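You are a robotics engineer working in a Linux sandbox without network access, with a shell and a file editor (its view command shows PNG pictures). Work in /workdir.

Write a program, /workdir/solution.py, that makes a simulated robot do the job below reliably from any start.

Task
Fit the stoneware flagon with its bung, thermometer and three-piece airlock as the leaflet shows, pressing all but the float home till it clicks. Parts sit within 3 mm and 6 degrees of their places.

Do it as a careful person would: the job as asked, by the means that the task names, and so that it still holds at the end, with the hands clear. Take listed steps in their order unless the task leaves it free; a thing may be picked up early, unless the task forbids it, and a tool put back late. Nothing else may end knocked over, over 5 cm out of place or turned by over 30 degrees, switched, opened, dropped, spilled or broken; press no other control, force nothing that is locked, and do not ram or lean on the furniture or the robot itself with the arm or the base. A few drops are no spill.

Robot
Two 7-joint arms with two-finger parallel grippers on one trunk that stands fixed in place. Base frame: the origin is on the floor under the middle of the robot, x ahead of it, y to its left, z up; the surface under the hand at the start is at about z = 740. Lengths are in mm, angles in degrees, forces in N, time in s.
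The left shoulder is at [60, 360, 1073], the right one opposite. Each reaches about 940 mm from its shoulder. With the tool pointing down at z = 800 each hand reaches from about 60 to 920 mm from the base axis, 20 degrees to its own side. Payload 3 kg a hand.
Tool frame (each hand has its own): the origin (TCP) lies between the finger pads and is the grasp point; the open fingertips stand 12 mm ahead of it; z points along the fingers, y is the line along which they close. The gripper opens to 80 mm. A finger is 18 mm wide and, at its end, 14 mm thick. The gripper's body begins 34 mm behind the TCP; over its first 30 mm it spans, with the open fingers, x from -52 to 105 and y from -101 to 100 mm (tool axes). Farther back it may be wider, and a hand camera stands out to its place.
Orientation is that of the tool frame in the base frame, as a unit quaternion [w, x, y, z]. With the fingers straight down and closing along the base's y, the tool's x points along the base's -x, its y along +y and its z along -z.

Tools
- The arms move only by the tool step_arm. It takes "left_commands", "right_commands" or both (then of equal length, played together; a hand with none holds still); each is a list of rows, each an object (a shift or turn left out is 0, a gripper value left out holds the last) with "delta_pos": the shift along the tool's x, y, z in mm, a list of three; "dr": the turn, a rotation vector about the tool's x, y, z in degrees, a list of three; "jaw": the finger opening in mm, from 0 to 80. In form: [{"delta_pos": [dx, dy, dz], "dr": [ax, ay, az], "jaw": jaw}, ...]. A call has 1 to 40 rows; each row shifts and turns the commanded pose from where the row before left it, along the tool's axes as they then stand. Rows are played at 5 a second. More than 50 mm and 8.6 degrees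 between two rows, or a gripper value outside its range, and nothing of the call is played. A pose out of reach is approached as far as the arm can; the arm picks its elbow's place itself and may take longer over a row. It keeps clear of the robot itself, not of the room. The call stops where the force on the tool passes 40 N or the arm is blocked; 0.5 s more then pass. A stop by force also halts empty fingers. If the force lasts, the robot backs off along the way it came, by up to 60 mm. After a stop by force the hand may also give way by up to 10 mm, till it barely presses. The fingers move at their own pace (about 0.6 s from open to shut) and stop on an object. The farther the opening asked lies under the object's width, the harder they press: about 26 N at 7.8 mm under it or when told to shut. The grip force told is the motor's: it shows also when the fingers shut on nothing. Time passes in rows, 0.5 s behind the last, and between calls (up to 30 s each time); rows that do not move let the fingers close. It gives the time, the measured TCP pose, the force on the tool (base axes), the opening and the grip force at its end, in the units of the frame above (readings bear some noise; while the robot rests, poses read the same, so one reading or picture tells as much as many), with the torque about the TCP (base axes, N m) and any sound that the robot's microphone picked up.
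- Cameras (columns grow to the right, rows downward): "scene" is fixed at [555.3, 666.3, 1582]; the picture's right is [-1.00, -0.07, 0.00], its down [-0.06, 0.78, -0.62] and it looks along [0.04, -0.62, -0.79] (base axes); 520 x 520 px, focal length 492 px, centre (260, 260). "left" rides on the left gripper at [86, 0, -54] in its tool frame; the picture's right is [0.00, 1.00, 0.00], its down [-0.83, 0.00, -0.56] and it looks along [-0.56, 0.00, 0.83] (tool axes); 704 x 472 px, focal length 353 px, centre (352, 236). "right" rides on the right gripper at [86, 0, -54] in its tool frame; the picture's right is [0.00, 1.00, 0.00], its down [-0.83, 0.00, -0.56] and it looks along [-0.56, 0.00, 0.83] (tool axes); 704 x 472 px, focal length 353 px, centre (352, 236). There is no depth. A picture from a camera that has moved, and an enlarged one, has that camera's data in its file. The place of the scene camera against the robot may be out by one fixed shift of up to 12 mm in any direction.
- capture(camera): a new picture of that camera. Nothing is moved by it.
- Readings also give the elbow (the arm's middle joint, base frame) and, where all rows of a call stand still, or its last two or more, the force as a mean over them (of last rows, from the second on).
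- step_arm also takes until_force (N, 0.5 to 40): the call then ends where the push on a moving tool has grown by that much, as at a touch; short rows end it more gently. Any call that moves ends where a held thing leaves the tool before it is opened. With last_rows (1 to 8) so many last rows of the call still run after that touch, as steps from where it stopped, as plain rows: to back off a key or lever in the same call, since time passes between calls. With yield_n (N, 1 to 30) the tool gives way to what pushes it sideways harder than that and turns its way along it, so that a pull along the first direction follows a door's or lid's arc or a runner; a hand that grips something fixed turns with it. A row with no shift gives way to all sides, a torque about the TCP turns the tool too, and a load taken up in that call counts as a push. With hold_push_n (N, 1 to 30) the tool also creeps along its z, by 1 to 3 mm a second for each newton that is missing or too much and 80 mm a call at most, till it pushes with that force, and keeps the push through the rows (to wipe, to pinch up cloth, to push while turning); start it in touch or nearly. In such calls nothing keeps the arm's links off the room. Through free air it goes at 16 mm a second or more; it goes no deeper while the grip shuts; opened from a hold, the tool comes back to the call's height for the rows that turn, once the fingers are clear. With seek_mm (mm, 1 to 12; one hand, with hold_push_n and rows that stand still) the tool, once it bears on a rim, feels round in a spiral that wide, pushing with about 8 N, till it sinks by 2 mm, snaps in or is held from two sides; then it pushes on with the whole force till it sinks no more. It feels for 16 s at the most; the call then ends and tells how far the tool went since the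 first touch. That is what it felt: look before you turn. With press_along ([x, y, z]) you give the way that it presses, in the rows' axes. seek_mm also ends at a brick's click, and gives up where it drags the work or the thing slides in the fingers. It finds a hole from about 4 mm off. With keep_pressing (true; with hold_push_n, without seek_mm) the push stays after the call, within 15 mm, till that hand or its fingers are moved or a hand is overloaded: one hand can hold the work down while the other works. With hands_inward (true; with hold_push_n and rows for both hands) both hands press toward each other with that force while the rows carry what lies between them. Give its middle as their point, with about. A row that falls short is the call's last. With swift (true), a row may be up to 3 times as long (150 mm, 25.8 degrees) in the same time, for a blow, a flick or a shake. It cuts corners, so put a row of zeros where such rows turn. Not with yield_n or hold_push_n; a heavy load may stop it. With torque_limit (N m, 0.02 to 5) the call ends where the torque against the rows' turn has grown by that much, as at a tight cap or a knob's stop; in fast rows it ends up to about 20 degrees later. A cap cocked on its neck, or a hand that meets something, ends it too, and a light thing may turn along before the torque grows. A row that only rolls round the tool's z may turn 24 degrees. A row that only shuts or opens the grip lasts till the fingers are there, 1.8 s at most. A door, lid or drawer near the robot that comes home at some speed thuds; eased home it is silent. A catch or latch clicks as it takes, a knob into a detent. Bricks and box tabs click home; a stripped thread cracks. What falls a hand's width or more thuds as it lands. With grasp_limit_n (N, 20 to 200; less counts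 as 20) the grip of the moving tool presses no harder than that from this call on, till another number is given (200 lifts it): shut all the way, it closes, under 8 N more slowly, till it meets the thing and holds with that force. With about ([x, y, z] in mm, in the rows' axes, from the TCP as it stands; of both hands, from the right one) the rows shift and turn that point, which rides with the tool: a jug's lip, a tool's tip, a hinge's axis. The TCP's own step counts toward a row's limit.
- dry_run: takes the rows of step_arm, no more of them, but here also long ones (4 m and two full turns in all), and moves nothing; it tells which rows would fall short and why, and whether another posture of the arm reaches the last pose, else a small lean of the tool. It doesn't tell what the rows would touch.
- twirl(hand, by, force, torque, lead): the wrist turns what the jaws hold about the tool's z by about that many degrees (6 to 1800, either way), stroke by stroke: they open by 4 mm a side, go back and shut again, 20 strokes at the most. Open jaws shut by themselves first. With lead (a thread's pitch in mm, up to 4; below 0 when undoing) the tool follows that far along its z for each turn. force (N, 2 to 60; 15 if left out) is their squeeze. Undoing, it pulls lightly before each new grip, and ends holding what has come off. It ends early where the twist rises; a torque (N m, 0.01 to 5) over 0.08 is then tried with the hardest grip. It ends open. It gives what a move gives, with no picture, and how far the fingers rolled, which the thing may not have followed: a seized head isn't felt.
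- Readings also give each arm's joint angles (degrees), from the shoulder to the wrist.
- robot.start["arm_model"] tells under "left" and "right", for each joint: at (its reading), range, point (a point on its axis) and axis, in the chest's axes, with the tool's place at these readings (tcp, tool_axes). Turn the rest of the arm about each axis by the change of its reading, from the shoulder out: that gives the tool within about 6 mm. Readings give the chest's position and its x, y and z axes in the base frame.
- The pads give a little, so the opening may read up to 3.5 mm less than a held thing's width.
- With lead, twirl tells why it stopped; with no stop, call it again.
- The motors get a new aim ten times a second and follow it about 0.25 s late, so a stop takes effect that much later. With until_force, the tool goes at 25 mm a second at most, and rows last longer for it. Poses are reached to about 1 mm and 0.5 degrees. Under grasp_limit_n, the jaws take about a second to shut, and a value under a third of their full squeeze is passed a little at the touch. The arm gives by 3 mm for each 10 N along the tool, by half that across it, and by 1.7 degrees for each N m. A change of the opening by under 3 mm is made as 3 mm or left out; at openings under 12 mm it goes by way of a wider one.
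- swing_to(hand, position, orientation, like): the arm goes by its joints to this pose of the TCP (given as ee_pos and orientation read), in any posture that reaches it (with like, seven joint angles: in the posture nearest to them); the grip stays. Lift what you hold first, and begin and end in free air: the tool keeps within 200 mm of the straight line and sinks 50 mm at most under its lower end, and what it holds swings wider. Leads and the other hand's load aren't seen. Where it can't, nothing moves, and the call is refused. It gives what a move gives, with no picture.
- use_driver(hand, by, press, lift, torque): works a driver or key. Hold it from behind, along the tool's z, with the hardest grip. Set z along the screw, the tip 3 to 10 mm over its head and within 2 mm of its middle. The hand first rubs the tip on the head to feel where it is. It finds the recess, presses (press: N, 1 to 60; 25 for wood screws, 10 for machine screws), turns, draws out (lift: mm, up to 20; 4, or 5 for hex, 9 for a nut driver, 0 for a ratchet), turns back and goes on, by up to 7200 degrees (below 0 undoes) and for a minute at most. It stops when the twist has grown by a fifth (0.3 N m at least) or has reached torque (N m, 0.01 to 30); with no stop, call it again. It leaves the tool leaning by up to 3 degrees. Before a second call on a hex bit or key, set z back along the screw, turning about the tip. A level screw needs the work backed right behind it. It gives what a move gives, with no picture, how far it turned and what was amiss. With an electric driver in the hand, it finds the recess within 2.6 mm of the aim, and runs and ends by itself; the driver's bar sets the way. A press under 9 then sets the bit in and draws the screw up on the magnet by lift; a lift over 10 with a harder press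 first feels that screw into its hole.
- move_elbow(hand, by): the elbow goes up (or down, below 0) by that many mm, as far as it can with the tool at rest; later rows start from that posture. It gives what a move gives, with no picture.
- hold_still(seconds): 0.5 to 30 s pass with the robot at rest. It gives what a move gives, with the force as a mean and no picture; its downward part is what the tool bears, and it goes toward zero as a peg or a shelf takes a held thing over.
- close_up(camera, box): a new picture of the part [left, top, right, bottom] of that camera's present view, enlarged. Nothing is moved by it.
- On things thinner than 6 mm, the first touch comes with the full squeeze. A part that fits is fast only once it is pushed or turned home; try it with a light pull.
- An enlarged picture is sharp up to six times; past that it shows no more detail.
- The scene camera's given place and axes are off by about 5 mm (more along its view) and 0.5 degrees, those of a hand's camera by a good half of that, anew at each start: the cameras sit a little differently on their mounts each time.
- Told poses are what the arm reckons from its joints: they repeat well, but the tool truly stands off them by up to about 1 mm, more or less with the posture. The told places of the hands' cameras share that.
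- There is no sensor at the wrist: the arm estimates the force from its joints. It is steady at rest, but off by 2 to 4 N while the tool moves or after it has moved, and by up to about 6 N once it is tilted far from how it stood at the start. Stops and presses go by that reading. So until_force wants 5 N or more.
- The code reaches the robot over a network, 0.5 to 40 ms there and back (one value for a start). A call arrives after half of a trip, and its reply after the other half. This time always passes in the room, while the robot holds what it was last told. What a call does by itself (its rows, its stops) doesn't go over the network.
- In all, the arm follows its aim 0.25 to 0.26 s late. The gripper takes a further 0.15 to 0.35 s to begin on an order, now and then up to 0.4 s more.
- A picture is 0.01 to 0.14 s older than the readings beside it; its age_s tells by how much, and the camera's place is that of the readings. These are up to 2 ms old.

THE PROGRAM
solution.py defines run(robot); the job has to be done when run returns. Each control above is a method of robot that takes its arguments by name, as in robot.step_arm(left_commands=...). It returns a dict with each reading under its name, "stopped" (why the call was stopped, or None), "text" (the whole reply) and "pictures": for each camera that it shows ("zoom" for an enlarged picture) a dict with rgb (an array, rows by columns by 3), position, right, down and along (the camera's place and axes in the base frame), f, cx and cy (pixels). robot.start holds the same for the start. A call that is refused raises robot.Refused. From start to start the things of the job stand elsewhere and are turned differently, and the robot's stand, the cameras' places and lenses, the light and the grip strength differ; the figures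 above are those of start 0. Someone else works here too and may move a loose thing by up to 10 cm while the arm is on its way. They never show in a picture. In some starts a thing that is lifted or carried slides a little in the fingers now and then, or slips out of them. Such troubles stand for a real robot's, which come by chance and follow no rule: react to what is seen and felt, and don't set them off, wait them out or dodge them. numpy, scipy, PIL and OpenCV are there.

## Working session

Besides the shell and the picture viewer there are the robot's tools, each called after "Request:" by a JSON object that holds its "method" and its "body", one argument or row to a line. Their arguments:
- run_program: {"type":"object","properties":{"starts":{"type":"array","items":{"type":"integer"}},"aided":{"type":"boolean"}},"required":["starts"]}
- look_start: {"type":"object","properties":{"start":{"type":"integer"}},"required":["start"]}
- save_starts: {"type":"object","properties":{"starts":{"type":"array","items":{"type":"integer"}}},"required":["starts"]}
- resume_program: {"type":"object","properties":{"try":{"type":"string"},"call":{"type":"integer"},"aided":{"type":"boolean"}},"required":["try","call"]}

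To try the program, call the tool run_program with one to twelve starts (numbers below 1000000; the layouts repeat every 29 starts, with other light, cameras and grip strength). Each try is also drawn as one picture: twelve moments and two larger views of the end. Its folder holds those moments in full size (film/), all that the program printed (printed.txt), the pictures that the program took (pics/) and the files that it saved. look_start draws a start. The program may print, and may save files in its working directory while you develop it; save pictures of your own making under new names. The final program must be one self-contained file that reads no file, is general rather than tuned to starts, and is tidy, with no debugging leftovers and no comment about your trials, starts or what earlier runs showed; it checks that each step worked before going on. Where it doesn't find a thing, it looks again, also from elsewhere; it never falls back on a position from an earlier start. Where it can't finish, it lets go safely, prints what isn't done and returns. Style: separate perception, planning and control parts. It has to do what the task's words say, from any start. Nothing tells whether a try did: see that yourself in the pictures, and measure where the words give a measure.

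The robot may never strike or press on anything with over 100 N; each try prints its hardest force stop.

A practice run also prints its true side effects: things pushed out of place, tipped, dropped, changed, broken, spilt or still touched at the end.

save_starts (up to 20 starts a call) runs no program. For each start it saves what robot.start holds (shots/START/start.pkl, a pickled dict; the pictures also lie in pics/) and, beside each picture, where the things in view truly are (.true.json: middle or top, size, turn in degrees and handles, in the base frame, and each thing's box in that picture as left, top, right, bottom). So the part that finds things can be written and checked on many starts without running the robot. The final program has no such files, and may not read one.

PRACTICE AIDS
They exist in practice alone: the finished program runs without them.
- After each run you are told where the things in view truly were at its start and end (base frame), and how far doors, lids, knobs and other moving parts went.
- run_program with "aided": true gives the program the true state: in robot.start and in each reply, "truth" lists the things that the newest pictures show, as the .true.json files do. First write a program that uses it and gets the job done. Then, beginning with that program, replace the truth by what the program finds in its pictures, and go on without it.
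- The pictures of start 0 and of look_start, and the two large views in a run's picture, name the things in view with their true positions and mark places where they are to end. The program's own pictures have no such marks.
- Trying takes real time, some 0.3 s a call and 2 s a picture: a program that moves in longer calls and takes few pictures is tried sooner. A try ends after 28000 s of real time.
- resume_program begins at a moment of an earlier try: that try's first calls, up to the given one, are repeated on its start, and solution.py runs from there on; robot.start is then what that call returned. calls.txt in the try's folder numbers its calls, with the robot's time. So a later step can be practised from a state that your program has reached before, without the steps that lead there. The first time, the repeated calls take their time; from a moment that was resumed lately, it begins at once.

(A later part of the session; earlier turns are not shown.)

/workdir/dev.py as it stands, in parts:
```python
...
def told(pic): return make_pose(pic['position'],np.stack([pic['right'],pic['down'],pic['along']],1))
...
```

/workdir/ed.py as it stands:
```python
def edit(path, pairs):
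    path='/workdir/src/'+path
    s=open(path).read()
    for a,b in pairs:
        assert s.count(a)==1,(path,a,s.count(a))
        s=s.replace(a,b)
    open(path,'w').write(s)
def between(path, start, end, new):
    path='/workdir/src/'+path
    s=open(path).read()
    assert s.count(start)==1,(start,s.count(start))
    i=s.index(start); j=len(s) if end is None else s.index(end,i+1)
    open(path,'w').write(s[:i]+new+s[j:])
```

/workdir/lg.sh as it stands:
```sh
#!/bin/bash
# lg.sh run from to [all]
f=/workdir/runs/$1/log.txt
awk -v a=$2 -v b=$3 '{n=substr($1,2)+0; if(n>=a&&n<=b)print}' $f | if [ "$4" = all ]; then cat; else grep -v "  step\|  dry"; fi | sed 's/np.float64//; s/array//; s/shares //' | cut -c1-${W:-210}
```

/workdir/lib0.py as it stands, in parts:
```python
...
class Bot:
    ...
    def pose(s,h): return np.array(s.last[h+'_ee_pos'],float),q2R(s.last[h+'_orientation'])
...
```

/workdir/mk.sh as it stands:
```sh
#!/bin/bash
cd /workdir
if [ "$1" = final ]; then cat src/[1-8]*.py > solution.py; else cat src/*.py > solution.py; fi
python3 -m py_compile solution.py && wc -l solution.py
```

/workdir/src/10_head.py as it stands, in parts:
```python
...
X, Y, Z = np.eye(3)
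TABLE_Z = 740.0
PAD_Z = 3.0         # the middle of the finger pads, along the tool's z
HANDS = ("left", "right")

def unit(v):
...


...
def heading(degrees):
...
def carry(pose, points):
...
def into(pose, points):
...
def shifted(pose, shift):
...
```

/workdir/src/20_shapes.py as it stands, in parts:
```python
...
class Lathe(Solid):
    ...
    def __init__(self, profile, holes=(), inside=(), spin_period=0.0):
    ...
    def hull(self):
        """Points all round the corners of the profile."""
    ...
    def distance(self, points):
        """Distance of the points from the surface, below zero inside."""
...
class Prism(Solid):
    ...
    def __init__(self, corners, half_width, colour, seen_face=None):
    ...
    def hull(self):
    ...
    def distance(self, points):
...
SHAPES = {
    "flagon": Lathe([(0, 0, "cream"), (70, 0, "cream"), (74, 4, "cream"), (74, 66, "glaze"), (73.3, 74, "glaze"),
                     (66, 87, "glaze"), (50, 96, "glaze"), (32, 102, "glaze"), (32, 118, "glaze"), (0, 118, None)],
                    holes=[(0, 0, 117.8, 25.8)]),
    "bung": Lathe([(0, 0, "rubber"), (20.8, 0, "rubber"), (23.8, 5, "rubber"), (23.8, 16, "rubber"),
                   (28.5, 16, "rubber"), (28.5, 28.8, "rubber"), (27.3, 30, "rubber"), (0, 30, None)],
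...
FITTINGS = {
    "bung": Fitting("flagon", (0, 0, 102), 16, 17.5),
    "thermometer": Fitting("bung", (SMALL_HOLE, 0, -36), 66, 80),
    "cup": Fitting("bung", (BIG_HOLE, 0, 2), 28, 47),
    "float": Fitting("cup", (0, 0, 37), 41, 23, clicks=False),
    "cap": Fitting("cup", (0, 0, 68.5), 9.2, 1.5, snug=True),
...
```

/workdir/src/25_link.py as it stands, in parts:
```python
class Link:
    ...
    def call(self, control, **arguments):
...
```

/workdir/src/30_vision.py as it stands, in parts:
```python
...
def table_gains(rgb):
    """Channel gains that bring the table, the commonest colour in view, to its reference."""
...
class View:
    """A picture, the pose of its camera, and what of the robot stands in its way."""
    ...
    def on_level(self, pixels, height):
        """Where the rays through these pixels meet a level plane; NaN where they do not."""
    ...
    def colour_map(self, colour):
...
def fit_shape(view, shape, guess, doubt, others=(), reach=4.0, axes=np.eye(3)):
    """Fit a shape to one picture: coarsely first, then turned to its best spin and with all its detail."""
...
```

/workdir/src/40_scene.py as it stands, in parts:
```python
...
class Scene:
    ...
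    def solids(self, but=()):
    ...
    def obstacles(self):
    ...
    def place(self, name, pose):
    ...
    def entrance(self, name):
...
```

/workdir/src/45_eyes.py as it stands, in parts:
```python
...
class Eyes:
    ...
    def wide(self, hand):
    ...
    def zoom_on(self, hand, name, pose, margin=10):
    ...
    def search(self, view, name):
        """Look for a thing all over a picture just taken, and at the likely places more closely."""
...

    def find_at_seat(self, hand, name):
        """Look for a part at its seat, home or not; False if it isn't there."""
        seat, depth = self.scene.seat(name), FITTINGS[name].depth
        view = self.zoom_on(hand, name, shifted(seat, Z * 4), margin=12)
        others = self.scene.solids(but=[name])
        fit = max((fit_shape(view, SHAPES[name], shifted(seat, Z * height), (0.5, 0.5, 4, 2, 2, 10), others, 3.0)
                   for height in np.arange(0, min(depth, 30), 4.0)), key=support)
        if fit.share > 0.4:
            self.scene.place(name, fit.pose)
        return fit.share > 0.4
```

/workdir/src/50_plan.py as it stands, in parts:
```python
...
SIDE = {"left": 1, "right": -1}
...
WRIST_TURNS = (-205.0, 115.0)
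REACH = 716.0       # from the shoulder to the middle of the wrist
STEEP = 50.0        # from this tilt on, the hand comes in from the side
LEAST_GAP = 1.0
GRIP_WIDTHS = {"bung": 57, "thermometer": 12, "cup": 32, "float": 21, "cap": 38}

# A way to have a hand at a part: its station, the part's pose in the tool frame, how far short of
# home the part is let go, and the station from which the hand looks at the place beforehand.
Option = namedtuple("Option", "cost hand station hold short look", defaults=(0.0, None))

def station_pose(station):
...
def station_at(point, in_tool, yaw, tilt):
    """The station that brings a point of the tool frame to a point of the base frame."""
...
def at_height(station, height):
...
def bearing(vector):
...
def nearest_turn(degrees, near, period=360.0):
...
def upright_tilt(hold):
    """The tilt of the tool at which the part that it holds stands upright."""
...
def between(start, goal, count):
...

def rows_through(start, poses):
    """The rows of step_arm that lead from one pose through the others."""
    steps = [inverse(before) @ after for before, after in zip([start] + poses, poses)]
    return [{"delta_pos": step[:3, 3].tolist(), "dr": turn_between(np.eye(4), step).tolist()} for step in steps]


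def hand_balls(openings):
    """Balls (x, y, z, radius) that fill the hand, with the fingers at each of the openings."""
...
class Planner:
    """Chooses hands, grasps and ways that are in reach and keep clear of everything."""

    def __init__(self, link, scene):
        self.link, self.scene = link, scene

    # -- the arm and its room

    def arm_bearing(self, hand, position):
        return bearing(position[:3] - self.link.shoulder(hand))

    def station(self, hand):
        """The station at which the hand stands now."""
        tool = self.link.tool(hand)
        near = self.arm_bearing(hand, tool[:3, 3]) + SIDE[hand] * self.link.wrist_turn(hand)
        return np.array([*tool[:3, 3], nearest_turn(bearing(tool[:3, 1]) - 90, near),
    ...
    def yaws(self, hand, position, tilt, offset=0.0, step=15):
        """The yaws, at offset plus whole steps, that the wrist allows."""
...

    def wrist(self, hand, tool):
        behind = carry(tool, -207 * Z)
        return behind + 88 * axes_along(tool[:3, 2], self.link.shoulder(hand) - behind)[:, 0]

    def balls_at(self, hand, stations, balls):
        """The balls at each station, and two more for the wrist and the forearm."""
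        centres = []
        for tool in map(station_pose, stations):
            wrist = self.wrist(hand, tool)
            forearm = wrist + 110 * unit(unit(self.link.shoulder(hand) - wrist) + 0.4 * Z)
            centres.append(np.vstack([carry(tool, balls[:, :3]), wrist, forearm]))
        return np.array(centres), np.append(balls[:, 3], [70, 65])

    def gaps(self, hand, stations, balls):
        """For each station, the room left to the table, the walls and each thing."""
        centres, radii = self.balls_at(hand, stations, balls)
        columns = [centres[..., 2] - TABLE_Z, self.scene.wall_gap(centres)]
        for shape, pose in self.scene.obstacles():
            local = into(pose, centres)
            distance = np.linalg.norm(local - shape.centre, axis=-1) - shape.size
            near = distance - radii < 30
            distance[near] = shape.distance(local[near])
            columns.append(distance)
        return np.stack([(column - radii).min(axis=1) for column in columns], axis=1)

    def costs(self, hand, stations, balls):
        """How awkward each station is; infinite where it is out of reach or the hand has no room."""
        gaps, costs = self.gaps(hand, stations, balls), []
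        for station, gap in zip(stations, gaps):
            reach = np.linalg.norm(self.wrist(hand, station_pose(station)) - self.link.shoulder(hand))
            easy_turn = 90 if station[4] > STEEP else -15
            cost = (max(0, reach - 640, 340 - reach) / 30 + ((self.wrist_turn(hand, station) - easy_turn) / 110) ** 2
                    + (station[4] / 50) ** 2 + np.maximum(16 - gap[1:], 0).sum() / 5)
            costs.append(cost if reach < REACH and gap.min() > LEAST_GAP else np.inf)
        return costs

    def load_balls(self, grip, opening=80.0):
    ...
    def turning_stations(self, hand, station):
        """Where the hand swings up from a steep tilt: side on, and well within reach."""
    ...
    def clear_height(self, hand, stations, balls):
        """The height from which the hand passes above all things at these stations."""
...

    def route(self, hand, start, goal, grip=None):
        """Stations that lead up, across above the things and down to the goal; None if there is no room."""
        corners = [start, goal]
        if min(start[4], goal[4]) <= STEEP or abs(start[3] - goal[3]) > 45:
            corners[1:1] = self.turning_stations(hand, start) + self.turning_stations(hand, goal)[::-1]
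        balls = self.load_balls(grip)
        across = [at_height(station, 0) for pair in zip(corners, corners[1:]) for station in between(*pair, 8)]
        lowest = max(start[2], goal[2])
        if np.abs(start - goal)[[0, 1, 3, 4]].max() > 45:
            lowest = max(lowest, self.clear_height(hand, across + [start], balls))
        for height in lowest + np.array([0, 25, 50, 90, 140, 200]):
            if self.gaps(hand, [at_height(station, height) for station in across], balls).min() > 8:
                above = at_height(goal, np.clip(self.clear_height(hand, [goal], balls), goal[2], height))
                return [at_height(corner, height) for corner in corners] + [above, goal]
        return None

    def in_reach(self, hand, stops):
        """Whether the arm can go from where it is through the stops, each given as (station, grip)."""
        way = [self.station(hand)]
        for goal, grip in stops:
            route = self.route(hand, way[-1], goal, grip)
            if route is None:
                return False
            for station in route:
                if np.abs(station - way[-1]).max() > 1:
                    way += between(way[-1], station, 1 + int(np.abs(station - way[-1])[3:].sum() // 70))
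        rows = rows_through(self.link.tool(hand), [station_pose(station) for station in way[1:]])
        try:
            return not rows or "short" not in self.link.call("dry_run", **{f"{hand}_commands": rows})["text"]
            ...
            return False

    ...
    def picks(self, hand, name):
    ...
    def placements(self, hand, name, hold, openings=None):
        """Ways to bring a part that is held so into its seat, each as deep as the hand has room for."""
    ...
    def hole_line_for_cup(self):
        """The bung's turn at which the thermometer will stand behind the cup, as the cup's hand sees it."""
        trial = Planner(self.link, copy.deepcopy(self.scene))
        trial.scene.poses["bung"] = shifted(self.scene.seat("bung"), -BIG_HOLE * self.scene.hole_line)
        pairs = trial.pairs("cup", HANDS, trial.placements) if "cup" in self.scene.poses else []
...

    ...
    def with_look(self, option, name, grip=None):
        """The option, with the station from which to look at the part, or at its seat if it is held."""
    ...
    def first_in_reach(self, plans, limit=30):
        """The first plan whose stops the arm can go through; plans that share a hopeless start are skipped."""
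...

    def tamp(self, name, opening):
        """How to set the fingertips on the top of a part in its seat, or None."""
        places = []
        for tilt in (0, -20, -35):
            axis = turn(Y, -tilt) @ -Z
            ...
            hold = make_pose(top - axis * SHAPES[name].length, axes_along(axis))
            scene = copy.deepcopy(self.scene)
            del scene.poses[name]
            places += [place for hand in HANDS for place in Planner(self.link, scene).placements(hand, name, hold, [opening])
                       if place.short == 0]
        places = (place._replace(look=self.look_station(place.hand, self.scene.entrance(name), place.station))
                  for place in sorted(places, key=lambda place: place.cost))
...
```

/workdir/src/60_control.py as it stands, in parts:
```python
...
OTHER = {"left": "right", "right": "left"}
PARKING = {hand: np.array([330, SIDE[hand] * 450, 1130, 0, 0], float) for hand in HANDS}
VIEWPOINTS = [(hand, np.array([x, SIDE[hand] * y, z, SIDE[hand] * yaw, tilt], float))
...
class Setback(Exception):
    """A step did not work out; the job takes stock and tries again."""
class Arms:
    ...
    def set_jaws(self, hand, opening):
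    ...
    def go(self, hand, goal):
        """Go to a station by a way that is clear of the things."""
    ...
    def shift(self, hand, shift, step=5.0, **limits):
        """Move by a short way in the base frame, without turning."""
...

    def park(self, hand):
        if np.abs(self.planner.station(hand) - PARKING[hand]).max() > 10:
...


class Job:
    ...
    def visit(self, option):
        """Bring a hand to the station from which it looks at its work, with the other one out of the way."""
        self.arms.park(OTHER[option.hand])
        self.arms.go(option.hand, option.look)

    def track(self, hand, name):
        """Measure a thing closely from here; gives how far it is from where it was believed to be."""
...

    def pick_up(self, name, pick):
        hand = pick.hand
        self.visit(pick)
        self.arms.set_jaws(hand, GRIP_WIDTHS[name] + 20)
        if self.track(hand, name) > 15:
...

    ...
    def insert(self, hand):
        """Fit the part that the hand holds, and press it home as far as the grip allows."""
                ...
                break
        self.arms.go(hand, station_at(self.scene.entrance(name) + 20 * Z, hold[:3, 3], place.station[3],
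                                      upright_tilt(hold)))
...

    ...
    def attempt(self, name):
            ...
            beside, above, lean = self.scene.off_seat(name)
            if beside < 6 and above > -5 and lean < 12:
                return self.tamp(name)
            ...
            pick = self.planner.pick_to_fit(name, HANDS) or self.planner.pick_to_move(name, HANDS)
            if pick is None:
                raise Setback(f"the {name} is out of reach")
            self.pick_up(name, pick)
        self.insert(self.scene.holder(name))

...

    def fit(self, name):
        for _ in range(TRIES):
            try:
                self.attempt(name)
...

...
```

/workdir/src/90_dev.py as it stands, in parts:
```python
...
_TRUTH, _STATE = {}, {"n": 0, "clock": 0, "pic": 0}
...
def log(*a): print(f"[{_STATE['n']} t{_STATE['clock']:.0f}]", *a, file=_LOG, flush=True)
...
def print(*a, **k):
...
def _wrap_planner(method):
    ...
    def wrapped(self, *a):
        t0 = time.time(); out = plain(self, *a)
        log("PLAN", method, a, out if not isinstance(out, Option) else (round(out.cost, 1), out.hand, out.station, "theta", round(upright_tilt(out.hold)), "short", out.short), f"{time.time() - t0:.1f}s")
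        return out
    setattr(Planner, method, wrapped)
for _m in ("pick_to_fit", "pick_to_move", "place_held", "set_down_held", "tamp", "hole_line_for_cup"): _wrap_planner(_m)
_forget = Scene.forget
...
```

```bash
cd /workdir && cat > /tmp/e2.py <<'EOF'
import sys; sys.path.insert(0,'/workdir')
from ed import *
between('50_plan.py','    def wrist(self, hand, tool):','    def gaps(self','''    def wrist(self, hand, tool):
        """With the elbow at its highest: the middle of the wrist, and the ways up the forearm and to its fork."""
        shoulder, behind = self.link.shoulder(hand), carry(tool, -207 * Z)
        back = shoulder - behind
        for _ in range(2):
            inward = unit(back - tool[:3, 2] * (back @ tool[:3, 2]))
            span = shoulder - behind - 88 * inward
            length = np.linalg.norm(span)
            rise = np.arccos(min(1, (FOREARM ** 2 + length ** 2 - UPPER_ARM ** 2) / (2 * FOREARM * length))) + 0.21
            back = np.cos(rise) * span / length + np.sin(rise) * unit(Z - span * span[2] / length ** 2)
        return shoulder - span, back, SIDE[hand] * np.cross(inward, tool[:3, 2])

    def balls_at(self, hand, stations, balls):
        """The centres of the balls and of those of the forearm at each station, and their radii."""
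        centres = []
        for tool in map(station_pose, stations):
            wrist, *ways = self.wrist(hand, tool)
            centres.append(np.vstack([carry(tool, balls[:, :3]), wrist + FOREARM_BALLS[:, :2] @ ways]))
        return np.array(centres), np.append(balls[:, 3], FOREARM_BALLS[:, 2])

''')
between('50_plan.py','    def route(self','    def in_reach(self','''    def route(self, hand, start, goal, grip=None):
        """Stations that lead up, across above the things and down to the goal; None if there is no room."""
        corners = [start, goal]
        if min(start[4], goal[4]) <= STEEP or abs(start[3] - goal[3]) > 45:
            corners[1:1] = self.turning_stations(hand, start) + self.turning_stations(hand, goal)[::-1]
        balls = self.load_balls(grip)
        lowest = max(start[2], goal[2])
        if np.abs(start - goal)[[0, 1, 3, 4]].max() > 45:
            lowest = self.clear_height(hand, [start] + along(corners), balls)
        for height in lowest + np.array([0, 25, 50, 90, 140, 200]):
            raised = [at_height(corner, max(corner[2], height)) for corner in corners]
            if self.gaps(hand, along(raised), balls).min() > 8:
                above = at_height(goal, np.clip(self.clear_height(hand, [goal], balls), goal[2], raised[-1][2]))
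                return raised + [above, goal]
        return None

''')
edit('50_plan.py',[
('''REACH = 716.0       # from the shoulder to the middle of the wrist
''','''UPPER_ARM, FOREARM = 326.6, 392.8
REACH = 716.0       # from the shoulder to the middle of the wrist
# Balls that fill the forearm: how far up from the wrist, how far toward the fork on its inner side, and radius.
FOREARM_BALLS = np.array([(0, -10, 64), (0, 82, 66), (80, 85, 55), (150, 55, 65), (220, 0, 70)], float)
'''),
('''def rows_through(start, poses):''','''def along(corners):
    return [station for pair in zip(corners, corners[1:]) for station in between(*pair, 8)]


def rows_through(start, poses):'''),
('self.wrist(hand, station_pose(station)) - self','self.wrist(hand, station_pose(station))[0] - self'),
])
edit('60_control.py',[
('''    def park(self, hand):''','''    def raise_elbow(self, hand):
        """Take the posture that the planner reckons with."""
        for _ in range(4):
            before = self.link.reading[f"{hand}_elbow"][2]
            if self.link.call("move_elbow", hand=hand, by=150)[f"{hand}_elbow"][2] < before + 6:
                break

    def park(self, hand):'''),
('''        self.arms.go(option.hand, option.look)
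''','''        self.arms.go(option.hand, option.look)
        self.arms.raise_elbow(option.hand)
'''),
('''PARKING = {hand: np.array([330, SIDE[hand] * 450, 1130, 0, 0], float)''','''PARKING = {hand: np.array([380, SIDE[hand] * 470, 1100, 0, 0], float)'''),
])
between('45_eyes.py','    def find_at_seat(self',None,'''    def find_at_seat(self, hand, name):
        """Look for a part at its seat, home or not; False if it isn't there."""
        seat, depth = self.scene.seat(name), FITTINGS[name].depth
        view = self.zoom_on(hand, name, shifted(seat, Z * 4), margin=12)
        others = self.scene.solids(but=[name])
        fits = [fit_shape(view, SHAPES[name], shifted(seat, Z * height), (0.5, 0.5, 4, 2, 2, 10), others, 3.0)
                for height in np.arange(0, min(depth, 30), 4.0)]
        fit = max(fits, key=lambda fit: fit.share - 0.004 * abs(fit.pose[2, 3] - seat[2, 3]))
        if fit.share > 0.5:
            self.scene.place(name, fit.pose)
        return fit.share > 0.5


''')
EOF
python3 /tmp/e2.py && cp runs/020_start1/state0164_cup.pkl resume.pkl && cat > script.py <<'EOF'
name='cup'; h='left'
part=job.scene.poses[name]; c=carry(part,Z*53)
way=unit(np.cross(part[:3,2],Z)); way*=np.sign(way@(c-job.scene.poses['flagon'][:3,3]))
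log('way',way,c)
def tr():
    job.eyes.wide(h); log('TRUTH',_TRUTH.get('cup',{}).get('centre'),_TRUTH.get('cup',{}).get('yaw'))
p=c-way*(16+9+6); yaw=nearest_turn(bearing(way)+180,-30)
st=np.array([p[0],p[1],TABLE_Z+15,yaw,0]); log(st, job.planner.gaps(h,[st],hand_balls([12])))
job.arms.go(h,at_height(st,1000)); job.arms.set_jaws(h,12); job.arms.raise_elbow(h); job.arms.go(h,st); tr()
job.arms.shift(h,way*35,step=2.0); tr(); job.link.call('hold_still',seconds=3); tr()
job.arms.shift(h,way*35,step=4.0); tr(); job.link.call('hold_still',seconds=3); tr()
EOF
./mk.sh; ls runs/020_start1/state*
```

```text
1830 solution.py
runs/020_start1/state0036_bung.pkl
runs/020_start1/state0071_bung.pkl
runs/020_start1/state0095_thermometer.pkl
runs/020_start1/state0144_cup.pkl
runs/020_start1/state0156_cup.pkl
runs/020_start1/state0164_cup.pkl
```

Request:
{"method": "resume_program", "body": {
  "try": "020_start1",
  "call": 164,
  "aided": true
}}

```text
start 1: the program ran to its end; ended at 247 s after 15 calls; force stops 0; side effects: none; picture: runs/022_start1/film.png
truly, at the start (base frame, mm): stoneware flagon middle [701.0, -81.0, 799.0], turned 74.0 degrees; airlock float middle [390.0, 30.0, 759.0], turned -40.0 degrees; two-hole bung middle [701.0, 174.0, 755.0], turned 178.0 degrees; thermometer middle [739.0, -358.0, 800.0], turned -104.0 degrees; airlock cup middle [522.0, -120.0, 756.0], turned -17.0 degrees; airlock cap middle [556.0, 22.0, 747.0], turned -113.0 degrees; oak block middle [747.0, -322.0, 758.0], turned -104.0 degrees
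truly, at the end (base frame, mm): stoneware flagon middle [701.0, -81.0, 799.0], turned 74.0 degrees; airlock float middle [390.0, 30.0, 759.0], turned -40.0 degrees; two-hole bung middle [701.0, -81.0, 857.0], turned -93.0 degrees; thermometer middle [701.0, -98.0, 863.0], turned -103.0 degrees; airlock cup middle [474.0, -34.0, 756.0], turned -20.0 degrees; airlock cap middle [556.0, 22.0, 747.0], turned -113.0 degrees; oak block middle [749.0, -326.0, 758.0], turned -103.0 degrees
```

```bash
cd /workdir && cut -c1-200 runs/022_start1/log.txt | tail -22
```

```text
[164 t0] way [-0.9  0.3 -0. ] [549.  -46.1 755.2]
[164 t0] [578.2 -56.3 755.  -19.3   0. ] [[  3.  429.3  66.7  -8.6  37.9 182.3  83.1  40.2  34.7   6.2]]
[165 t220]   step l 21 [579.4 -55.5 999.4] F [-0.1  0.1  0.5] w 79.8 J [ 77  32 -46  95  26  64   4] el [ 167  161 1309] 
[166 t222]   step l 3 [579.3 -55.5 999.4] F [0.  0.3 0.4] w 11.8 J [ 77  32 -46  95  26  64   4] el [ 167  161 1309] 
[169 t225]   step l 3 [578.5 -56.2 945.6] F [-0.7 -0.9  0.3] w 11.8 J [ 59  29 -23  99  13  54  12] el [ 202  187 1311] 
[170 t234]   step l 8 [576.7 -56.7 755.1] F [-0.2  0.8  1. ] w 11.8 J [ 54  49 -16  97  21  37   7] el [ 249  139 1222] 
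[171 t234] TRUTH [544.0, -59.0, 756.0] 160.0
[172 t238]   step l 18 [545.2 -45.2 755.7] F [ 0.3 -0.5  0.8] w 11.8 J [ 56  44 -16 106  21  33   7] el [ 235  143 1243] 
[173 t238] TRUTH [517.0, -49.0, 756.0] 160.0
[175 t242] TRUTH [517.0, -49.0, 756.0] 160.0
[176 t244]   step l 9 [511.8 -33.7 755.7] F [ 0.8 -0.3 -0.5] w 11.8 J [ 57  40 -15 113  21  29   7] el [ 221  148 1262] 
[177 t244] TRUTH [484.0, -38.0, 756.0] -20.0
[179 t247] TRUTH [474.0, -34.0, 756.0] -20.0
```

```bash
cd /workdir && W=170 ./lg.sh 020_start1 52 96 all | sed 's/ J \[.*\] el \[[^]]*\]//' | grep -v "  dry"
```

```text
[52 t56] PLAN place_held ('left',) ((7.0), 'left', ([700.4, -81.3, 875.2, -15. , -15.3]), 'theta', -15, 'short', 2.4) 0.6s
[53 t60]   step l 11 [ 701.   174.8 1013.1] F [ 0.3 -0.2 -0.6] w 47.5 
[54 t64]   step l 19 [ 696.7  -79.9 1011.9] F [ 0.5  1.7 -1.2] w 47.2 
[56 t64] confirm flagon True [0.5] n 203 [701.  -81.1 799. ] ERR [ 0.  -0.1  0. ] tilt 0.0/0 
[57 t64] measure_hold bung True [0.76, 0.76, 0.76, 0.34, 0.76, 0.36, 0.26] n 311 [697.3 -79.8 996.3] ERR [-0.7  0.2  0.3] tilt 0.3/0 pad [ 0.3  0.2 27.7] tip [ 7.6  0.5 2
[58 t66]   step l 2 [ 700.4  -81.4 1011.9] F [ 0.6  1.2 -1.6] w 47.5 
[59 t67]   step l 6 [700.4 -81.3 908.7] F [ 0.6  1.8 -0.3] w 47.5 
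[60 t67] confirm flagon True [0.47] n 184 [701.4 -81.3 799. ] ERR [ 0.4 -0.3  0. ] tilt 0.0/0 
[61 t67] measure_hold bung True [0.77, 0.77, 0.77, 0.29, 0.27, 0.22, 0.27] n 310 [701.1 -81.2 892.8] ERR [ 0.1 -0.2  0.8] tilt 0.5/0 pad [ 0.2  0.1 28. ] tip [ 7.5  0.4 3
[62 t70]   step l 2 [700.7 -81.5 900.9] F [ 0.5  0.8 -1.5] w 55.5 
[63 t71]   step l 2 [700.  -80.6 895.5] F [ 0.6  0.5 -0.6] w 55.8 
[64 t71]   step l 1 [701.7 -81.1 891.7] F [ 0.2  0.9 -1. ] w 55.8 
[65 t73]   step l 7 [700.9 -81.1 875.7] F [-0.8  1.4 -0.1] w 55.8 
[66 t75]   step l 3 [700.9 -81.1 875.7] F [0.4 0.7 0.3] w 66.8 
[67 t76]   step l 5 [700.4 -81.7 915.3] F [ 0.8 -0.2 -0.4] w 66.8 
[68 t78]   step l 5 [ 700.3  -81.2 1012.7] F [ 0.1  1.2 -1.2] w 66.8 
[69 t79]   step l 2 [ 696.8  -80.  1011.7] F [ 0.4  1.5 -0.8] w 66.8 
[70 t80]   step l 3 [ 696.5  -80.3 1011.5] F [ 0.5  1.5 -1. ] w 79.8 
[71 t80] find_at_seat bung True [0.89, 0.93, 0.9, 0.38] n 246 [701.3 -81.  858.2] ERR [ 0.3 -0.   0.2] tilt 0.4/0 off seat [-0.1  0.3  1.2]
[71 t80] ATTEMPT bung
[72 t82]   step l 5 [ 696.6  -80.  1130.2] F [ 1.2  0.7 -0.3] w 79.8 
[73 t87]   step l 23 [ 330.   449.4 1127.8] F [ 0.5 -0.5  0.5] w 79.8 
[74 t87] PLAN tamp ('bung', 0) ((0.4), 'right', ([701.4, -81.3, 884. ,  45. ,   0. ]), 'theta', 0, 'short', 0) 0.2s
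[75 t92]   step r 19 [ 700.3  -82.4 1129. ] F [0.2 1.  1.2] w 80.0 
[76 t93]   step r 6 [700.7 -82.2 993.8] F [-0.5  0.7  0.3] w 80.0 
[78 t93] confirm flagon True [0.56] n 244 [701.4 -81.6 799. ] ERR [ 0.4 -0.6  0. ] tilt 0.0/0 
[79 t95]   step r 3 [700.8 -82.4 994.3] F [-1.   0.6  0.4] w 0.0 
[80 t97]   step r 5 [701.4 -81.5 900.2] F [1.4 0.4 1.8] w 0.0 
[81 t98]   step r 2 [701.  -81.2 897.3] F [-0.8  0.1  1.1] w 0.0 
[82 t99]   step r 6 [702.1 -81.9 885.8] F [0.7 0.5 3.5] w 0.0 
[83 t100]   step r 1 [702.2 -81.8 885.7] F [-0.9 -0.5  6.4] w 0.0 
[84 t101]   step r 1 [702.3 -81.8 885.7] F [-1.8 -0.8  8.1] w 0.0 
[85 t101]   step r 1 [702.3 -81.7 885.7] F [-2.5 -1.2  9.9] w 0.0 
[86 t102]   step r 1 [702.4 -81.7 885.6] F [-3.3 -1.6 11.7] w 0.0 
[87 t103]   step r 1 [702.4 -81.7 885.6] F [-4.3 -2.1 13.4] w 0.0 
[88 t104]   step r 1 [702.4 -81.7 885.6] F [-5.  -2.3 15.4] w 0.0 
[89 t104]   step r 1 [702.3 -81.7 885.5] F [-6.4 -3.  18.7] w 0.0 
[90 t105]   step r 1 [701.9 -81.9 884.8] F [-7.7 -3.3 19.6] w 0.0 ['heard: snap']
[91 t106]   step r 4 [701.9 -81.9 884.9] F [1.1 0.8 2.7] w 0.0 
[92 t108]   step r 5 [702.  -82.1 924.6] F [ 0.3  1.2 -0.2] w 0.0 
[93 t109]   step r 4 [701.9 -82.1 994.7] F [ 0.7 -0.5  1.1] w 0.0 
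[94 t111]   step r 3 [701.7 -82.1 994.7] F [ 0.5 -0.3  1.5] w 80.0 
[95 t111] find_at_seat bung True [0.97, 0.97, 0.98, 0.97] n 246 [701.6 -81.4 857.4] ERR [ 0.6 -0.4  0.4] tilt 1.5/0 off seat [0.2 0.2 0.4]
[95 t111] ATTEMPT thermometer
[96 t113]   step r 6 [ 701.8  -80.7 1130.1] F [0.3 0.1 1. ] w 80.0 
```

```bash
cd /workdir && rm -f resume.pkl script.py && cat > /tmp/e3.py <<'EOF'
import sys; sys.path.insert(0,'/workdir')
from ed import *
edit('20_shapes.py',[('(0, 0, 102), 16, 17.5)','(0, 0, 102), 16, 18.5)')])
edit('50_plan.py',[
('''    def __init__(self, link, scene):
        self.link, self.scene = link, scene

    # -- the arm and its room
''','''    def __init__(self, link, scene):
        self.link, self.scene = link, scene
        self.tried = []     # options that the present step has used; others are preferred to them

    def without(self, name):
        """A planner for a copy of the scene that lacks this thing."""
        scene = copy.deepcopy(self.scene)
        scene.poses.pop(name, None)
        return Planner(self.link, scene)

    # -- the arm and its room
'''),
('''            costs.append(cost if reach''','''            cost += 2 * sum(option.hand == hand and np.abs(option.station - station).max() < 40
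                            for option in self.tried)
            costs.append(cost if reach'''),
('''        trial = Planner(self.link, copy.deepcopy(self.scene))
''','''        trial = self.without("bung")
'''),
('''        places = []
        for tilt in (0, -20, -35):''','''        places, trial = [], self.without(name)
        for tilt in (0, -20, -35):'''),
('''            scene = copy.deepcopy(self.scene)
            del scene.poses[name]
            places += [place for hand in HANDS for place in Planner(self.link, scene).placements(hand, name, hold, [opening])
                       if place.short == 0]
''','''            places += [place for hand in HANDS for place in trial.placements(hand, name, hold, [opening])
                       if place.short == 0]
'''),
('''    def tamp(self, name, opening):''','''    def freeing_push(self, name, way):
        """The shortest push of a part along a way that brings it to where a hand can take it, or None."""
        part, trial = self.scene.poses[name], self.without(name)
        others, points = trial.scene.obstacles(), carry(part, SHAPES[name].hull())
        for length in range(20, 161, 20):
            moved = points + (length + 10) * way
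            if moved[:, 0].min() < TABLE_EDGE + 50 or any(shape.distance(into(pose, moved)).min() < 2
                                                          for shape, pose in others):
                return None
            trial.scene.poses[name] = shifted(part, (length - 15) * way)
            if any(trial.picks(hand, name) for hand in HANDS):
                return length * way
        return None

    def sweep(self, name):
        """How to push a part, with the shut fingers, out of a place where no hand has room to take it; or None."""
        part, trial, balls, options = self.scene.poses[name], self.without(name), hand_balls([0]), []
        body = carry(part, Z * min(FITTINGS[name].finger_stop + 6, SHAPES[name].length / 1.2))
        for degrees in bearing(part[:3, 2]) + np.arange(0, 360, 45):
            way = heading(degrees)
            push = self.freeing_push(name, way)
            if push is None:
                continue
            behind = body + way * (((carry(part, SHAPES[name].hull()) - body) @ way).min() - 18)
            for hand, tilt in itertools.product(HANDS, (0, -20, 20)):
                for yaw in self.yaws(hand, behind, tilt, degrees, 90):
                    start = station_at([*behind[:2], TABLE_Z + 15], Z * PAD_Z, yaw, tilt)
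                    push_on = np.append(push + 8 * way, [0, 0])
                    cost = max(self.costs(hand, [start], balls)
                               + trial.costs(hand, between(start, start + push_on, 4), balls))
                    cost += np.linalg.norm(push) / 40 + 3 * (round(degrees - bearing(part[:3, 2])) % 90 != 0)
                    options.append(Option(cost, hand, start, None, push=push_on))
        options = sorted((option for option in options if option.cost < np.inf), key=lambda option: option.cost)
        options = (self.with_look(option, name) for option in options)
        return self.first_in_reach((option, [(option.look, None), (option.station, None)]) for option in options)

    def tamp(self, name, opening):'''),
('''# home the part is let go, and the station from which the hand looks at the place beforehand.
Option = namedtuple("Option", "cost hand station hold short look", defaults=(0.0, None))''',
'''# home the part is let go, the station from which the hand looks at the place beforehand, and a sweep's push.
Option = namedtuple("Option", "cost hand station hold short look push", defaults=(0.0, None, None))'''),
])
edit('10_head.py',[('TABLE_Z = 740.0\n','TABLE_Z = 740.0\nTABLE_EDGE = 280.0  # x of the table\'s near edge\n')])
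edit('60_control.py',[
('''        self.arms.raise_elbow(option.hand)
''','''        self.arms.raise_elbow(option.hand)
'''),
('''    def pick_up(self, name, pick):
        hand = pick.hand
        self.visit(pick)
''','''    def sweep(self, name):
        """Push a part slowly over the table, to where there is room to take it."""
        option = self.planner.sweep(name)
        if option is None:
            raise Setback(f"the {name} is out of reach")
        self.planner.tried.append(option)
        self.visit(option)
        if self.track(option.hand, name) > 8:
            raise Setback(f"the {name} has moved")
        self.arms.set_jaws(option.hand, 0)
        self.arms.go(option.hand, option.station)
        self.arms.shift(option.hand, option.push[:3], step=2.0, until_force=8)
        self.scene.poses.pop(name)
        self.arms.shift(option.hand, 60 * Z, step=15.0)

    def pick_up(self, name, pick):
        hand = pick.hand
        self.planner.tried.append(pick)
        self.visit(pick)
'''),
('''            if pick is None:
                raise Setback(f"the {name} is out of reach")
            self.pick_up(name, pick)
''','''            if pick is None:
                return self.sweep(name)
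            self.pick_up(name, pick)
'''),
('''        self.arms.go(hand, station_at(self.scene.entrance(name) + 20 * Z,''','''        self.planner.tried.append(place)
        self.arms.go(hand, station_at(self.scene.entrance(name) + 20 * Z,'''),
('''    def fit(self, name):
''','''    def fit(self, name):
        self.planner.tried.clear()
'''),
('if beside < 6 and above > -5 and lean < 12:','if FITTINGS[name].clicks and beside < 6 and above > -5 and lean < 12:'),
])
edit('90_dev.py',[('"tamp", "hole','"tamp", "sweep", "hole'),('round(upright_tilt(out.hold))','out.push if out.hold is None else round(upright_tilt(out.hold))')])
EOF
python3 /tmp/e3.py && ./mk.sh && cat > t22.py <<'EOF'
from dev import *
for s in range(0,20):
    st=pickle.load(open(f'shots/{s}/start.pkl','rb')); pic=st['pictures']['scene']
    v=View(pic,told(pic),table_gains(pic['rgb']))
    green=cv2.erode((v.colour_map('table')>0.5).astype('u1'),np.ones((3,3)))
    n,l=cv2.connectedComponents(green); r,c=np.nonzero(l==1+np.bincount(l[l>0]-1).argmax())
    P=v.on_level(np.stack([c,r],1),TABLE_Z)
    print(s,np.nanmin(P[:,0]).round(),np.nanmax(P[:,0]).round(),np.nanmin(P[:,1]).round(),np.nanmax(P[:,1]).round(),end=' | ')
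EOF
python3 t22.py
```

```text
1892 solution.py
0 264.0 1123.0 -729.0 542.0 | 1 189.0 1063.0 -815.0 739.0 | 2 222.0 1076.0 -580.0 816.0 | 3 237.0 1079.0 -696.0 526.0 | 4 231.0 1088.0 -767.0 690.0 | 5 223.0 1065.0 -637.0 426.0 | 6 213.0 1082.0 -683.0 716.0 | 7 234.0 1078.0 -797.0 552.0 | 8 282.0 1137.0 -322.0 682.0 | 9 221.0 1070.0 -410.0 716.0 | 10 313.0 1169.0 -537.0 712.0 | 11 238.0 1085.0 -685.0 583.0 | 12 236.0 1077.0 -680.0 565.0 | 13 219.0 1071.0 -698.0 664.0 | 14 215.0 1128.0 -693.0 700.0 | 15 231.0 1063.0 -581.0 807.0 | 16 197.0 1068.0 -777.0 616.0 | 17 215.0 1091.0 -535.0 667.0 | 18 212.0 1057.0 -466.0 724.0 | 19 226.0 1072.0 -737.0 438.0 | 
```

```bash
cd /workdir && python3 - <<'EOF'
from ed import *
edit('10_head.py',[("TABLE_EDGE = 280.0  # x of the table's near edge\n","")])
edit('50_plan.py',[('''LEAST_GAP = 1.0
''','''LEAST_GAP = 1.0
NEAREST_X = 360.0   # nothing is pushed nearer than this to the robot, where the table ends
'''),
('''            if moved[:, 0].min() < TABLE_EDGE + 50 or any(shape.distance(into(pose, moved)).min() < 2
                                                          for shape, pose in others):
''','''            if (moved[:, 0].min() < min(NEAREST_X, points[:, 0].min())
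                    or any(shape.distance(into(pose, moved)).min() < 2 for shape, pose in others)):
''')])
EOF
./mk.sh; cat > sm.py <<'EOF'
import re,sys,glob
import numpy as np
for pat in sys.argv[1:]:
  for d in sorted(glob.glob('/workdir/runs/'+pat),key=lambda d:(d.split('_start')[0],int(d.split('_start')[1]))):
    L=open(d+'/log.txt').read().splitlines(); out=[]; cur=None; lean=set()
    for l in L:
        n=l[1:].split()[0]; b=l.split('] ',1)[1] if '] ' in l else ''
        if b.startswith('ATTEMPT'): out.append(f'\n  {b.split()[1][:5]}@{n}'); last=None; holds=0
        elif b.startswith('PLAN') and 'hole_line' not in b:
            m=re.search(r"PLAN (\w+).*?\(np.float64\(([\d.]+)\), '(\w)\w+', array\(\[(.*?)\]\), 'theta', (.*), 'short', ([\d.]+)",b)
            if m:
                st=[float(x) for x in m[4].split(',')]; out.append(f"{m[1].replace('pick_to_','').replace('_held','')}:{m[3]} y{st[3]:.0f} t{st[4]:.0f} θ{m[5][:12]}"+(f" s{float(m[6]):.0f}" if float(m[6]) else ''))
            else: out.append(b.split()[1]+':NONE')
        elif b.startswith('measure_hold') and 'pad' in b:
            pad=np.array(re.search(r'pad \[(.*?)\]',b)[1].split(),float); t=float(re.search(r'\] tilt (\S+) roll',b)[1]); holds+=1
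            sh=max(map(float,re.search(r'shares \[(.*?)\]',b)[1].split(',')))
            if last is not None and (np.abs(pad-last[0]).max()>2.5 or abs(t-last[1])>4): out.append(f'SLID@{n}({pad[0]-last[0][0]:.0f},{pad[2]-last[0][2]:.0f},{t-last[1]:.0f}°)')
            if sh<0.6 or 'False' in b: out.append(f'hold{sh}@{n}')
            last=pad,t
        elif b.startswith('find_at_seat'):
            sh=max(map(float,re.search(r'shares \[(.*?)\]',b)[1].split(','))); out.append(f'h{holds} seat{sh}')
        elif b.startswith('PRINT'): out.append('«'+b[6:].split(': ',1)[-1]+'»')
        elif b.startswith('confirm') and 'False' in b: out.append(f'no-{b.split()[1]}@{n}')
        elif b.startswith('GONE'): out.append(f'GONE-{b.split()[1]}@{n}')
        elif b.startswith('REFUSED'): out.append(f'REFUSED@{n}')
        if 'heard' in b: out.append('+'+'/'.join(re.findall(r"heard: ([^']*)",b))[:20])
        if 'leant' in b or 'struck' in b: out.append(f'LEANT@{n}')
        m=re.search(r'ERR \[(.*?)\]',b)
        if m and ' True ' in b:
            e=np.array(m[1].split(),float)
            if np.abs(e).max()>(4 if b.startswith('search') else 2.2): out.append(f'ERR-{b.split()[0]}-{b.split()[1]}@{n}={np.abs(e).max():.0f}')
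    print(d.split('/')[-1],' '.join(out))
EOF
```

```text
1892 solution.py
```

Request:
{"method": "run_program", "body": {
  "starts": [0,1,2,5,6,7],
  "aided": true
}}

```text
start 0: the program ran to its end; ended at 374 s after 294 calls; force stops 0; side effects: none; picture: runs/023_start0/film.png
truly, at the start (base frame, mm): stoneware flagon middle [636.0, -10.0, 799.0], turned -31.0 degrees; airlock float middle [776.0, -110.0, 759.0], turned -88.0 degrees; two-hole bung middle [518.0, 187.0, 755.0], turned 42.0 degrees; thermometer middle [788.0, -262.0, 800.0], turned -120.0 degrees; airlock cup middle [668.0, -186.0, 756.0], turned 139.0 degrees; airlock cap middle [629.0, 372.0, 747.0], turned 54.0 degrees; oak block middle [806.0, -230.0, 758.0], turned -120.0 degrees
truly, at the end (base frame, mm): stoneware flagon middle [637.0, -13.0, 799.0], turned -27.0 degrees; two-hole bung middle [637.0, -13.0, 857.0], turned 106.0 degrees; thermometer middle [632.0, 3.0, 863.0], turned -119.0 degrees; airlock cup middle [640.0, -25.0, 883.0], turned -53.0 degrees; airlock cap middle [640.0, -25.0, 919.0], turned 40.0 degrees
All parts are fitted.

start 1: the program ran to its end; ended at 419 s after 304 calls; force stops 0; side effects: none; picture: runs/023_start1/film.png
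truly, at the start (base frame, mm): stoneware flagon middle [701.0, -81.0, 799.0], turned 74.0 degrees; airlock float middle [390.0, 30.0, 759.0], turned -40.0 degrees; two-hole bung middle [701.0, 174.0, 755.0], turned 178.0 degrees; thermometer middle [739.0, -358.0, 800.0], turned -104.0 degrees; airlock cup middle [522.0, -120.0, 756.0], turned -17.0 degrees; airlock cap middle [556.0, 22.0, 747.0], turned -113.0 degrees; oak block middle [747.0, -322.0, 758.0], turned -104.0 degrees
truly, at the end (base frame, mm): stoneware flagon middle [700.0, -81.0, 799.0], turned 74.0 degrees; airlock float middle [700.0, -67.0, 900.0], turned -35.0 degrees; two-hole bung middle [700.0, -81.0, 857.0], turned -92.0 degrees; thermometer middle [699.0, -98.0, 863.0], turned -101.0 degrees; airlock cup middle [700.0, -69.0, 883.0], turned 110.0 degrees; airlock cap middle [700.0, -69.0, 919.0], turned -26.0 degrees
cap: the cap is not between the fingers
cap: the cap is not between the fingers
All parts are fitted.

start 2: the program ran to its end; ended at 441 s after 347 calls; force stops 0; side effects: none; picture: runs/023_start2/film.png
truly, at the start (base frame, mm): stoneware flagon middle [604.0, 107.0, 799.0], turned -111.0 degrees; airlock float middle [679.0, 246.0, 759.0], turned -51.0 degrees; two-hole bung middle [641.0, 317.0, 755.0], turned 18.0 degrees; thermometer middle [626.0, -115.0, 800.0], turned -77.0 degrees; airlock cup middle [746.0, -91.0, 756.0], turned -38.0 degrees; airlock cap middle [565.0, 418.0, 747.0], turned 9.0 degrees; oak block middle [617.0, -79.0, 758.0], turned -77.0 degrees
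truly, at the end (base frame, mm): stoneware flagon middle [604.0, 104.0, 799.0], turned -109.0 degrees; airlock float middle [595.0, 98.0, 900.0], turned -34.0 degrees; two-hole bung middle [604.0, 104.0, 857.0], turned 35.0 degrees; thermometer middle [618.0, 113.0, 863.0], turned -77.0 degrees; airlock cup middle [595.0, 97.0, 883.0], turned -109.0 degrees; airlock cap middle [595.0, 97.0, 919.0], turned 9.0 degrees
cup: the cup does not go in
All parts are fitted.

start 5: the program ran to its end; ended at 365 s after 294 calls; force stops 0; side effects: none; picture: runs/023_start5/film.png
truly, at the start (base frame, mm): stoneware flagon middle [646.0, 18.0, 799.0], turned -8.0 degrees; airlock float middle [760.0, 105.0, 759.0], turned 6.0 degrees; two-hole bung middle [664.0, 259.0, 755.0], turned 62.0 degrees; thermometer middle [581.0, -201.0, 800.0], turned -66.0 degrees; airlock cup middle [811.0, -200.0, 756.0], turned 39.0 degrees; airlock cap middle [535.0, 237.0, 747.0], turned 131.0 degrees; oak block middle [566.0, -167.0, 758.0], turned -66.0 degrees
truly, at the end (base frame, mm): stoneware flagon middle [644.0, 14.0, 799.0], turned -9.0 degrees; airlock float middle [641.0, 2.0, 900.0], turned 7.0 degrees; two-hole bung middle [644.0, 14.0, 857.0], turned 76.0 degrees; thermometer middle [648.0, 30.0, 863.0], turned -67.0 degrees; airlock cup middle [641.0, 2.0, 883.0], turned -91.0 degrees; airlock cap middle [641.0, 2.0, 919.0], turned 101.0 degrees
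All parts are fitted.

start 6: the program ran to its end; ended at 428 s after 323 calls; force stops 0; side effects: none; picture: runs/023_start6/film.png
truly, at the start (base frame, mm): stoneware flagon middle [567.0, 176.0, 799.0], turned 150.0 degrees; airlock float middle [660.0, -37.0, 759.0], turned 81.0 degrees; two-hole bung middle [747.0, 267.0, 755.0], turned 58.0 degrees; thermometer middle [649.0, -295.0, 800.0], turned -111.0 degrees; airlock cup middle [560.0, -68.0, 756.0], turned -106.0 degrees; airlock cap middle [691.0, -147.0, 747.0], turned -159.0 degrees; oak block middle [661.0, -260.0, 758.0], turned -111.0 degrees; leaflet middle [913.0, 250.0, 873.0], turned -89.0 degrees
truly, at the end (base frame, mm): stoneware flagon middle [568.0, 173.0, 799.0], turned 152.0 degrees; airlock float middle [559.0, 167.0, 900.0], turned 70.0 degrees; two-hole bung middle [568.0, 173.0, 857.0], turned 36.0 degrees; thermometer middle [581.0, 183.0, 863.0], turned -107.0 degrees; airlock cup middle [558.0, 166.0, 883.0], turned -134.0 degrees; airlock cap middle [558.0, 166.0, 919.0], turned -54.0 degrees
cap: the cap is not between the fingers
cap: the cap is not between the fingers
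cap: the cap can't be made out in the fingers
All parts are fitted.

start 7: the program ran to its end; ended at 371 s after 282 calls; force stops 0; side effects: none; picture: runs/023_start7/film.png
truly, at the start (base frame, mm): stoneware flagon middle [719.0, 209.0, 799.0], turned 7.0 degrees; airlock float middle [691.0, -214.0, 759.0], turned 172.0 degrees; two-hole bung middle [502.0, 20.0, 755.0], turned 83.0 degrees; thermometer middle [762.0, -315.0, 800.0], turned -103.0 degrees; airlock cup middle [705.0, -467.0, 756.0], turned -1.0 degrees; airlock cap middle [561.0, 231.0, 747.0], turned 14.0 degrees; oak block middle [769.0, -279.0, 758.0], turned -103.0 degrees
truly, at the end (base frame, mm): stoneware flagon middle [719.0, 206.0, 799.0], turned 8.0 degrees; two-hole bung middle [719.0, 206.0, 857.0], turned 85.0 degrees; thermometer middle [721.0, 223.0, 863.0], turned -100.0 degrees; airlock cup middle [718.0, 194.0, 883.0], turned -87.0 degrees; airlock cap middle [718.0, 194.0, 919.0], turned -32.0 degrees
All parts are fitted.
```

```bash
cd /workdir && python3 sm.py '023_*'
```

```text
023_start0 
  bung@35 fit:l y-75 t0 θ0 place:l y-15 t-0 θ0 SLID@56(0,9,0°) place:l y-15 t-0 θ0 +snap h4 seat0.93 
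  therm@87 fit:r y45 t-15 θ-13 place:r y45 t-13 θ-13 ERR-measure_hold-thermometer@112=2 +snap h3 seat0.6 ERR-find_at_seat-thermometer@130=3 
  cup@130 fit:r y49 t-15 θ75 hold0.55@145 place:r y-75 t76 θ76 no-flagon@159 +snap h4 seat0.67 
  float@187 fit:r y75 t-15 θ-15 GONE-cap@197 place:r y90 t-15 θ-15 s20 h3 seat0.96 
  cap@227 fit:l y-45 t0 θ0 place:l y-60 t0 θ0 +snap h3 seat0.94 
  cap@276 tamp:l y-75 t0 θ0 h0 seat0.96 «All parts are fitted.»
023_start1 
  bung@33 fit:l y-105 t-15 θ-15 place:l y-15 t-16 θ-16 +snap h3 seat0.96 
  therm@77 fit:r y30 t0 θ1 place:r y30 t1 θ1 +snap h3 seat0.68 
  cup@122 fit:l y-107 t0 θ90 place:l y90 t90 θ90 GONE-cap@146 no-flagon@152 +snap h3 seat0.71 
  float@176 fit:r y75 t0 θ0 place:r y75 t0 θ0 s20 GONE-cap@200 h3 seat0.93 
  cap@217 fit:r y90 t0 θ0 no-cap@233 «the cap is not between the fingers» 
  cap@233 fit:r y30 t0 θ0 no-cap@252 «the cap is not between the fingers» 
  cap@252 fit:r y-15 t0 θ0 place:r y75 t-0 θ0 +snap h3 seat0.9 «All parts are fitted.»
023_start2 
  bung@29 fit:l y-30 t0 θ0 place:l y-15 t0 θ0 +snap h3 seat0.97 
  therm@73 fit:r y45 t0 θ1 place:r y45 t-0 θ0 +snap h3 seat0.65 
  cup@117 pick_to_fit:NONE move:r y53 t-15 θ-105 place_held:NONE set_down:r y44 t-15 θ-105 
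  cup@142 fit:r y43 t30 θ-61 place:r y30 t-60 θ-60 no-flagon@169 «the cup does not go in» 
  cup@218 place:r y75 t-61 θ-61 no-flagon@232 +snap h2 seat0.7 
  float@254 fit:l y0 t15 θ15 place:l y15 t16 θ16 s20 h3 seat0.81 ERR-find_at_seat-float@289=10 
  cap@289 fit:l y15 t0 θ0 hold0.55@303 place:l y15 t0 θ1 +snap h3 seat0.9 
  cap@330 tamp:r y45 t0 θ0 h0 seat0.92 «All parts are fitted.»
023_start5 
  bung@30 fit:l y-45 t0 θ0 place:l y-30 t-0 θ-1 +snap h3 seat0.97 
  therm@75 fit:r y45 t0 θ0 place:r y45 t-0 θ0 +snap h3 seat0.55 
  cup@127 fit:r y129 t30 θ-60 place:r y75 t-61 θ-61 +snap h6 seat0.72 
  float@190 fit:l y-90 t-15 θ-15 place:l y-90 t-16 θ-16 s20 h3 seat0.97 
  cap@231 fit:l y-60 t0 θ0 place:l y-90 t0 θ0 +snap h3 seat0.99 
  cap@277 tamp:r y75 t0 θ0 h0 seat0.93 «All parts are fitted.»
023_start6 
  bung@29 fit:l y-15 t0 θ0 place:l y-45 t-0 θ0 SLID@55(-0,4,-0°) +snap h3 seat1.0 
  therm@75 fit:r y45 t-15 θ-13 place:r y45 t-13 θ-13 +snap h3 seat0.72 
  cup@124 fit:r y-17 t30 θ-61 place:r y30 t-60 θ-61 +snap h6 seat0.67 
  float@188 fit:r y45 t0 θ0 place:r y30 t2 θ1 s20 h3 seat0.78 
  cap@224 fit:r y45 t0 θ0 no-cap@235 «the cap is not between the fingers» 
  cap@235 fit:r y90 t0 θ0 no-cap@253 «the cap is not between the fingers» 
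  cap@253 fit:r y-75 t0 θ0 hold0.41@274 «the cap can't be made out in the fingers» 
  cap@274 place:r y30 t0 θ0 hold0.53@285 +snap h2 seat0.87 
  cap@304 tamp:r y45 t0 θ0 h0 seat0.83 «All parts are fitted.»
023_start7 
  bung@32 fit:l y-45 t0 θ0 place:l y-45 t-1 θ-1 +snap h3 seat0.96 
  therm@78 fit:r y45 t-28 θ-26 place:r y45 t-26 θ-26 +snap h3 seat0.72 
  cup@127 fit:r y89 t30 θ-60 place:r y75 t-60 θ-60 +snap h4 seat0.68 
  float@184 fit:r y45 t-28 θ-28 place:r y60 t-29 θ-29 s20 h3 seat0.84 
  cap@221 fit:l y-45 t0 θ0 place:l y-90 t0 θ0 +snap h3 seat0.92 
  cap@263 tamp:l y-45 t-20 θ-20 h0 seat0.9 «All parts are fitted.»
```

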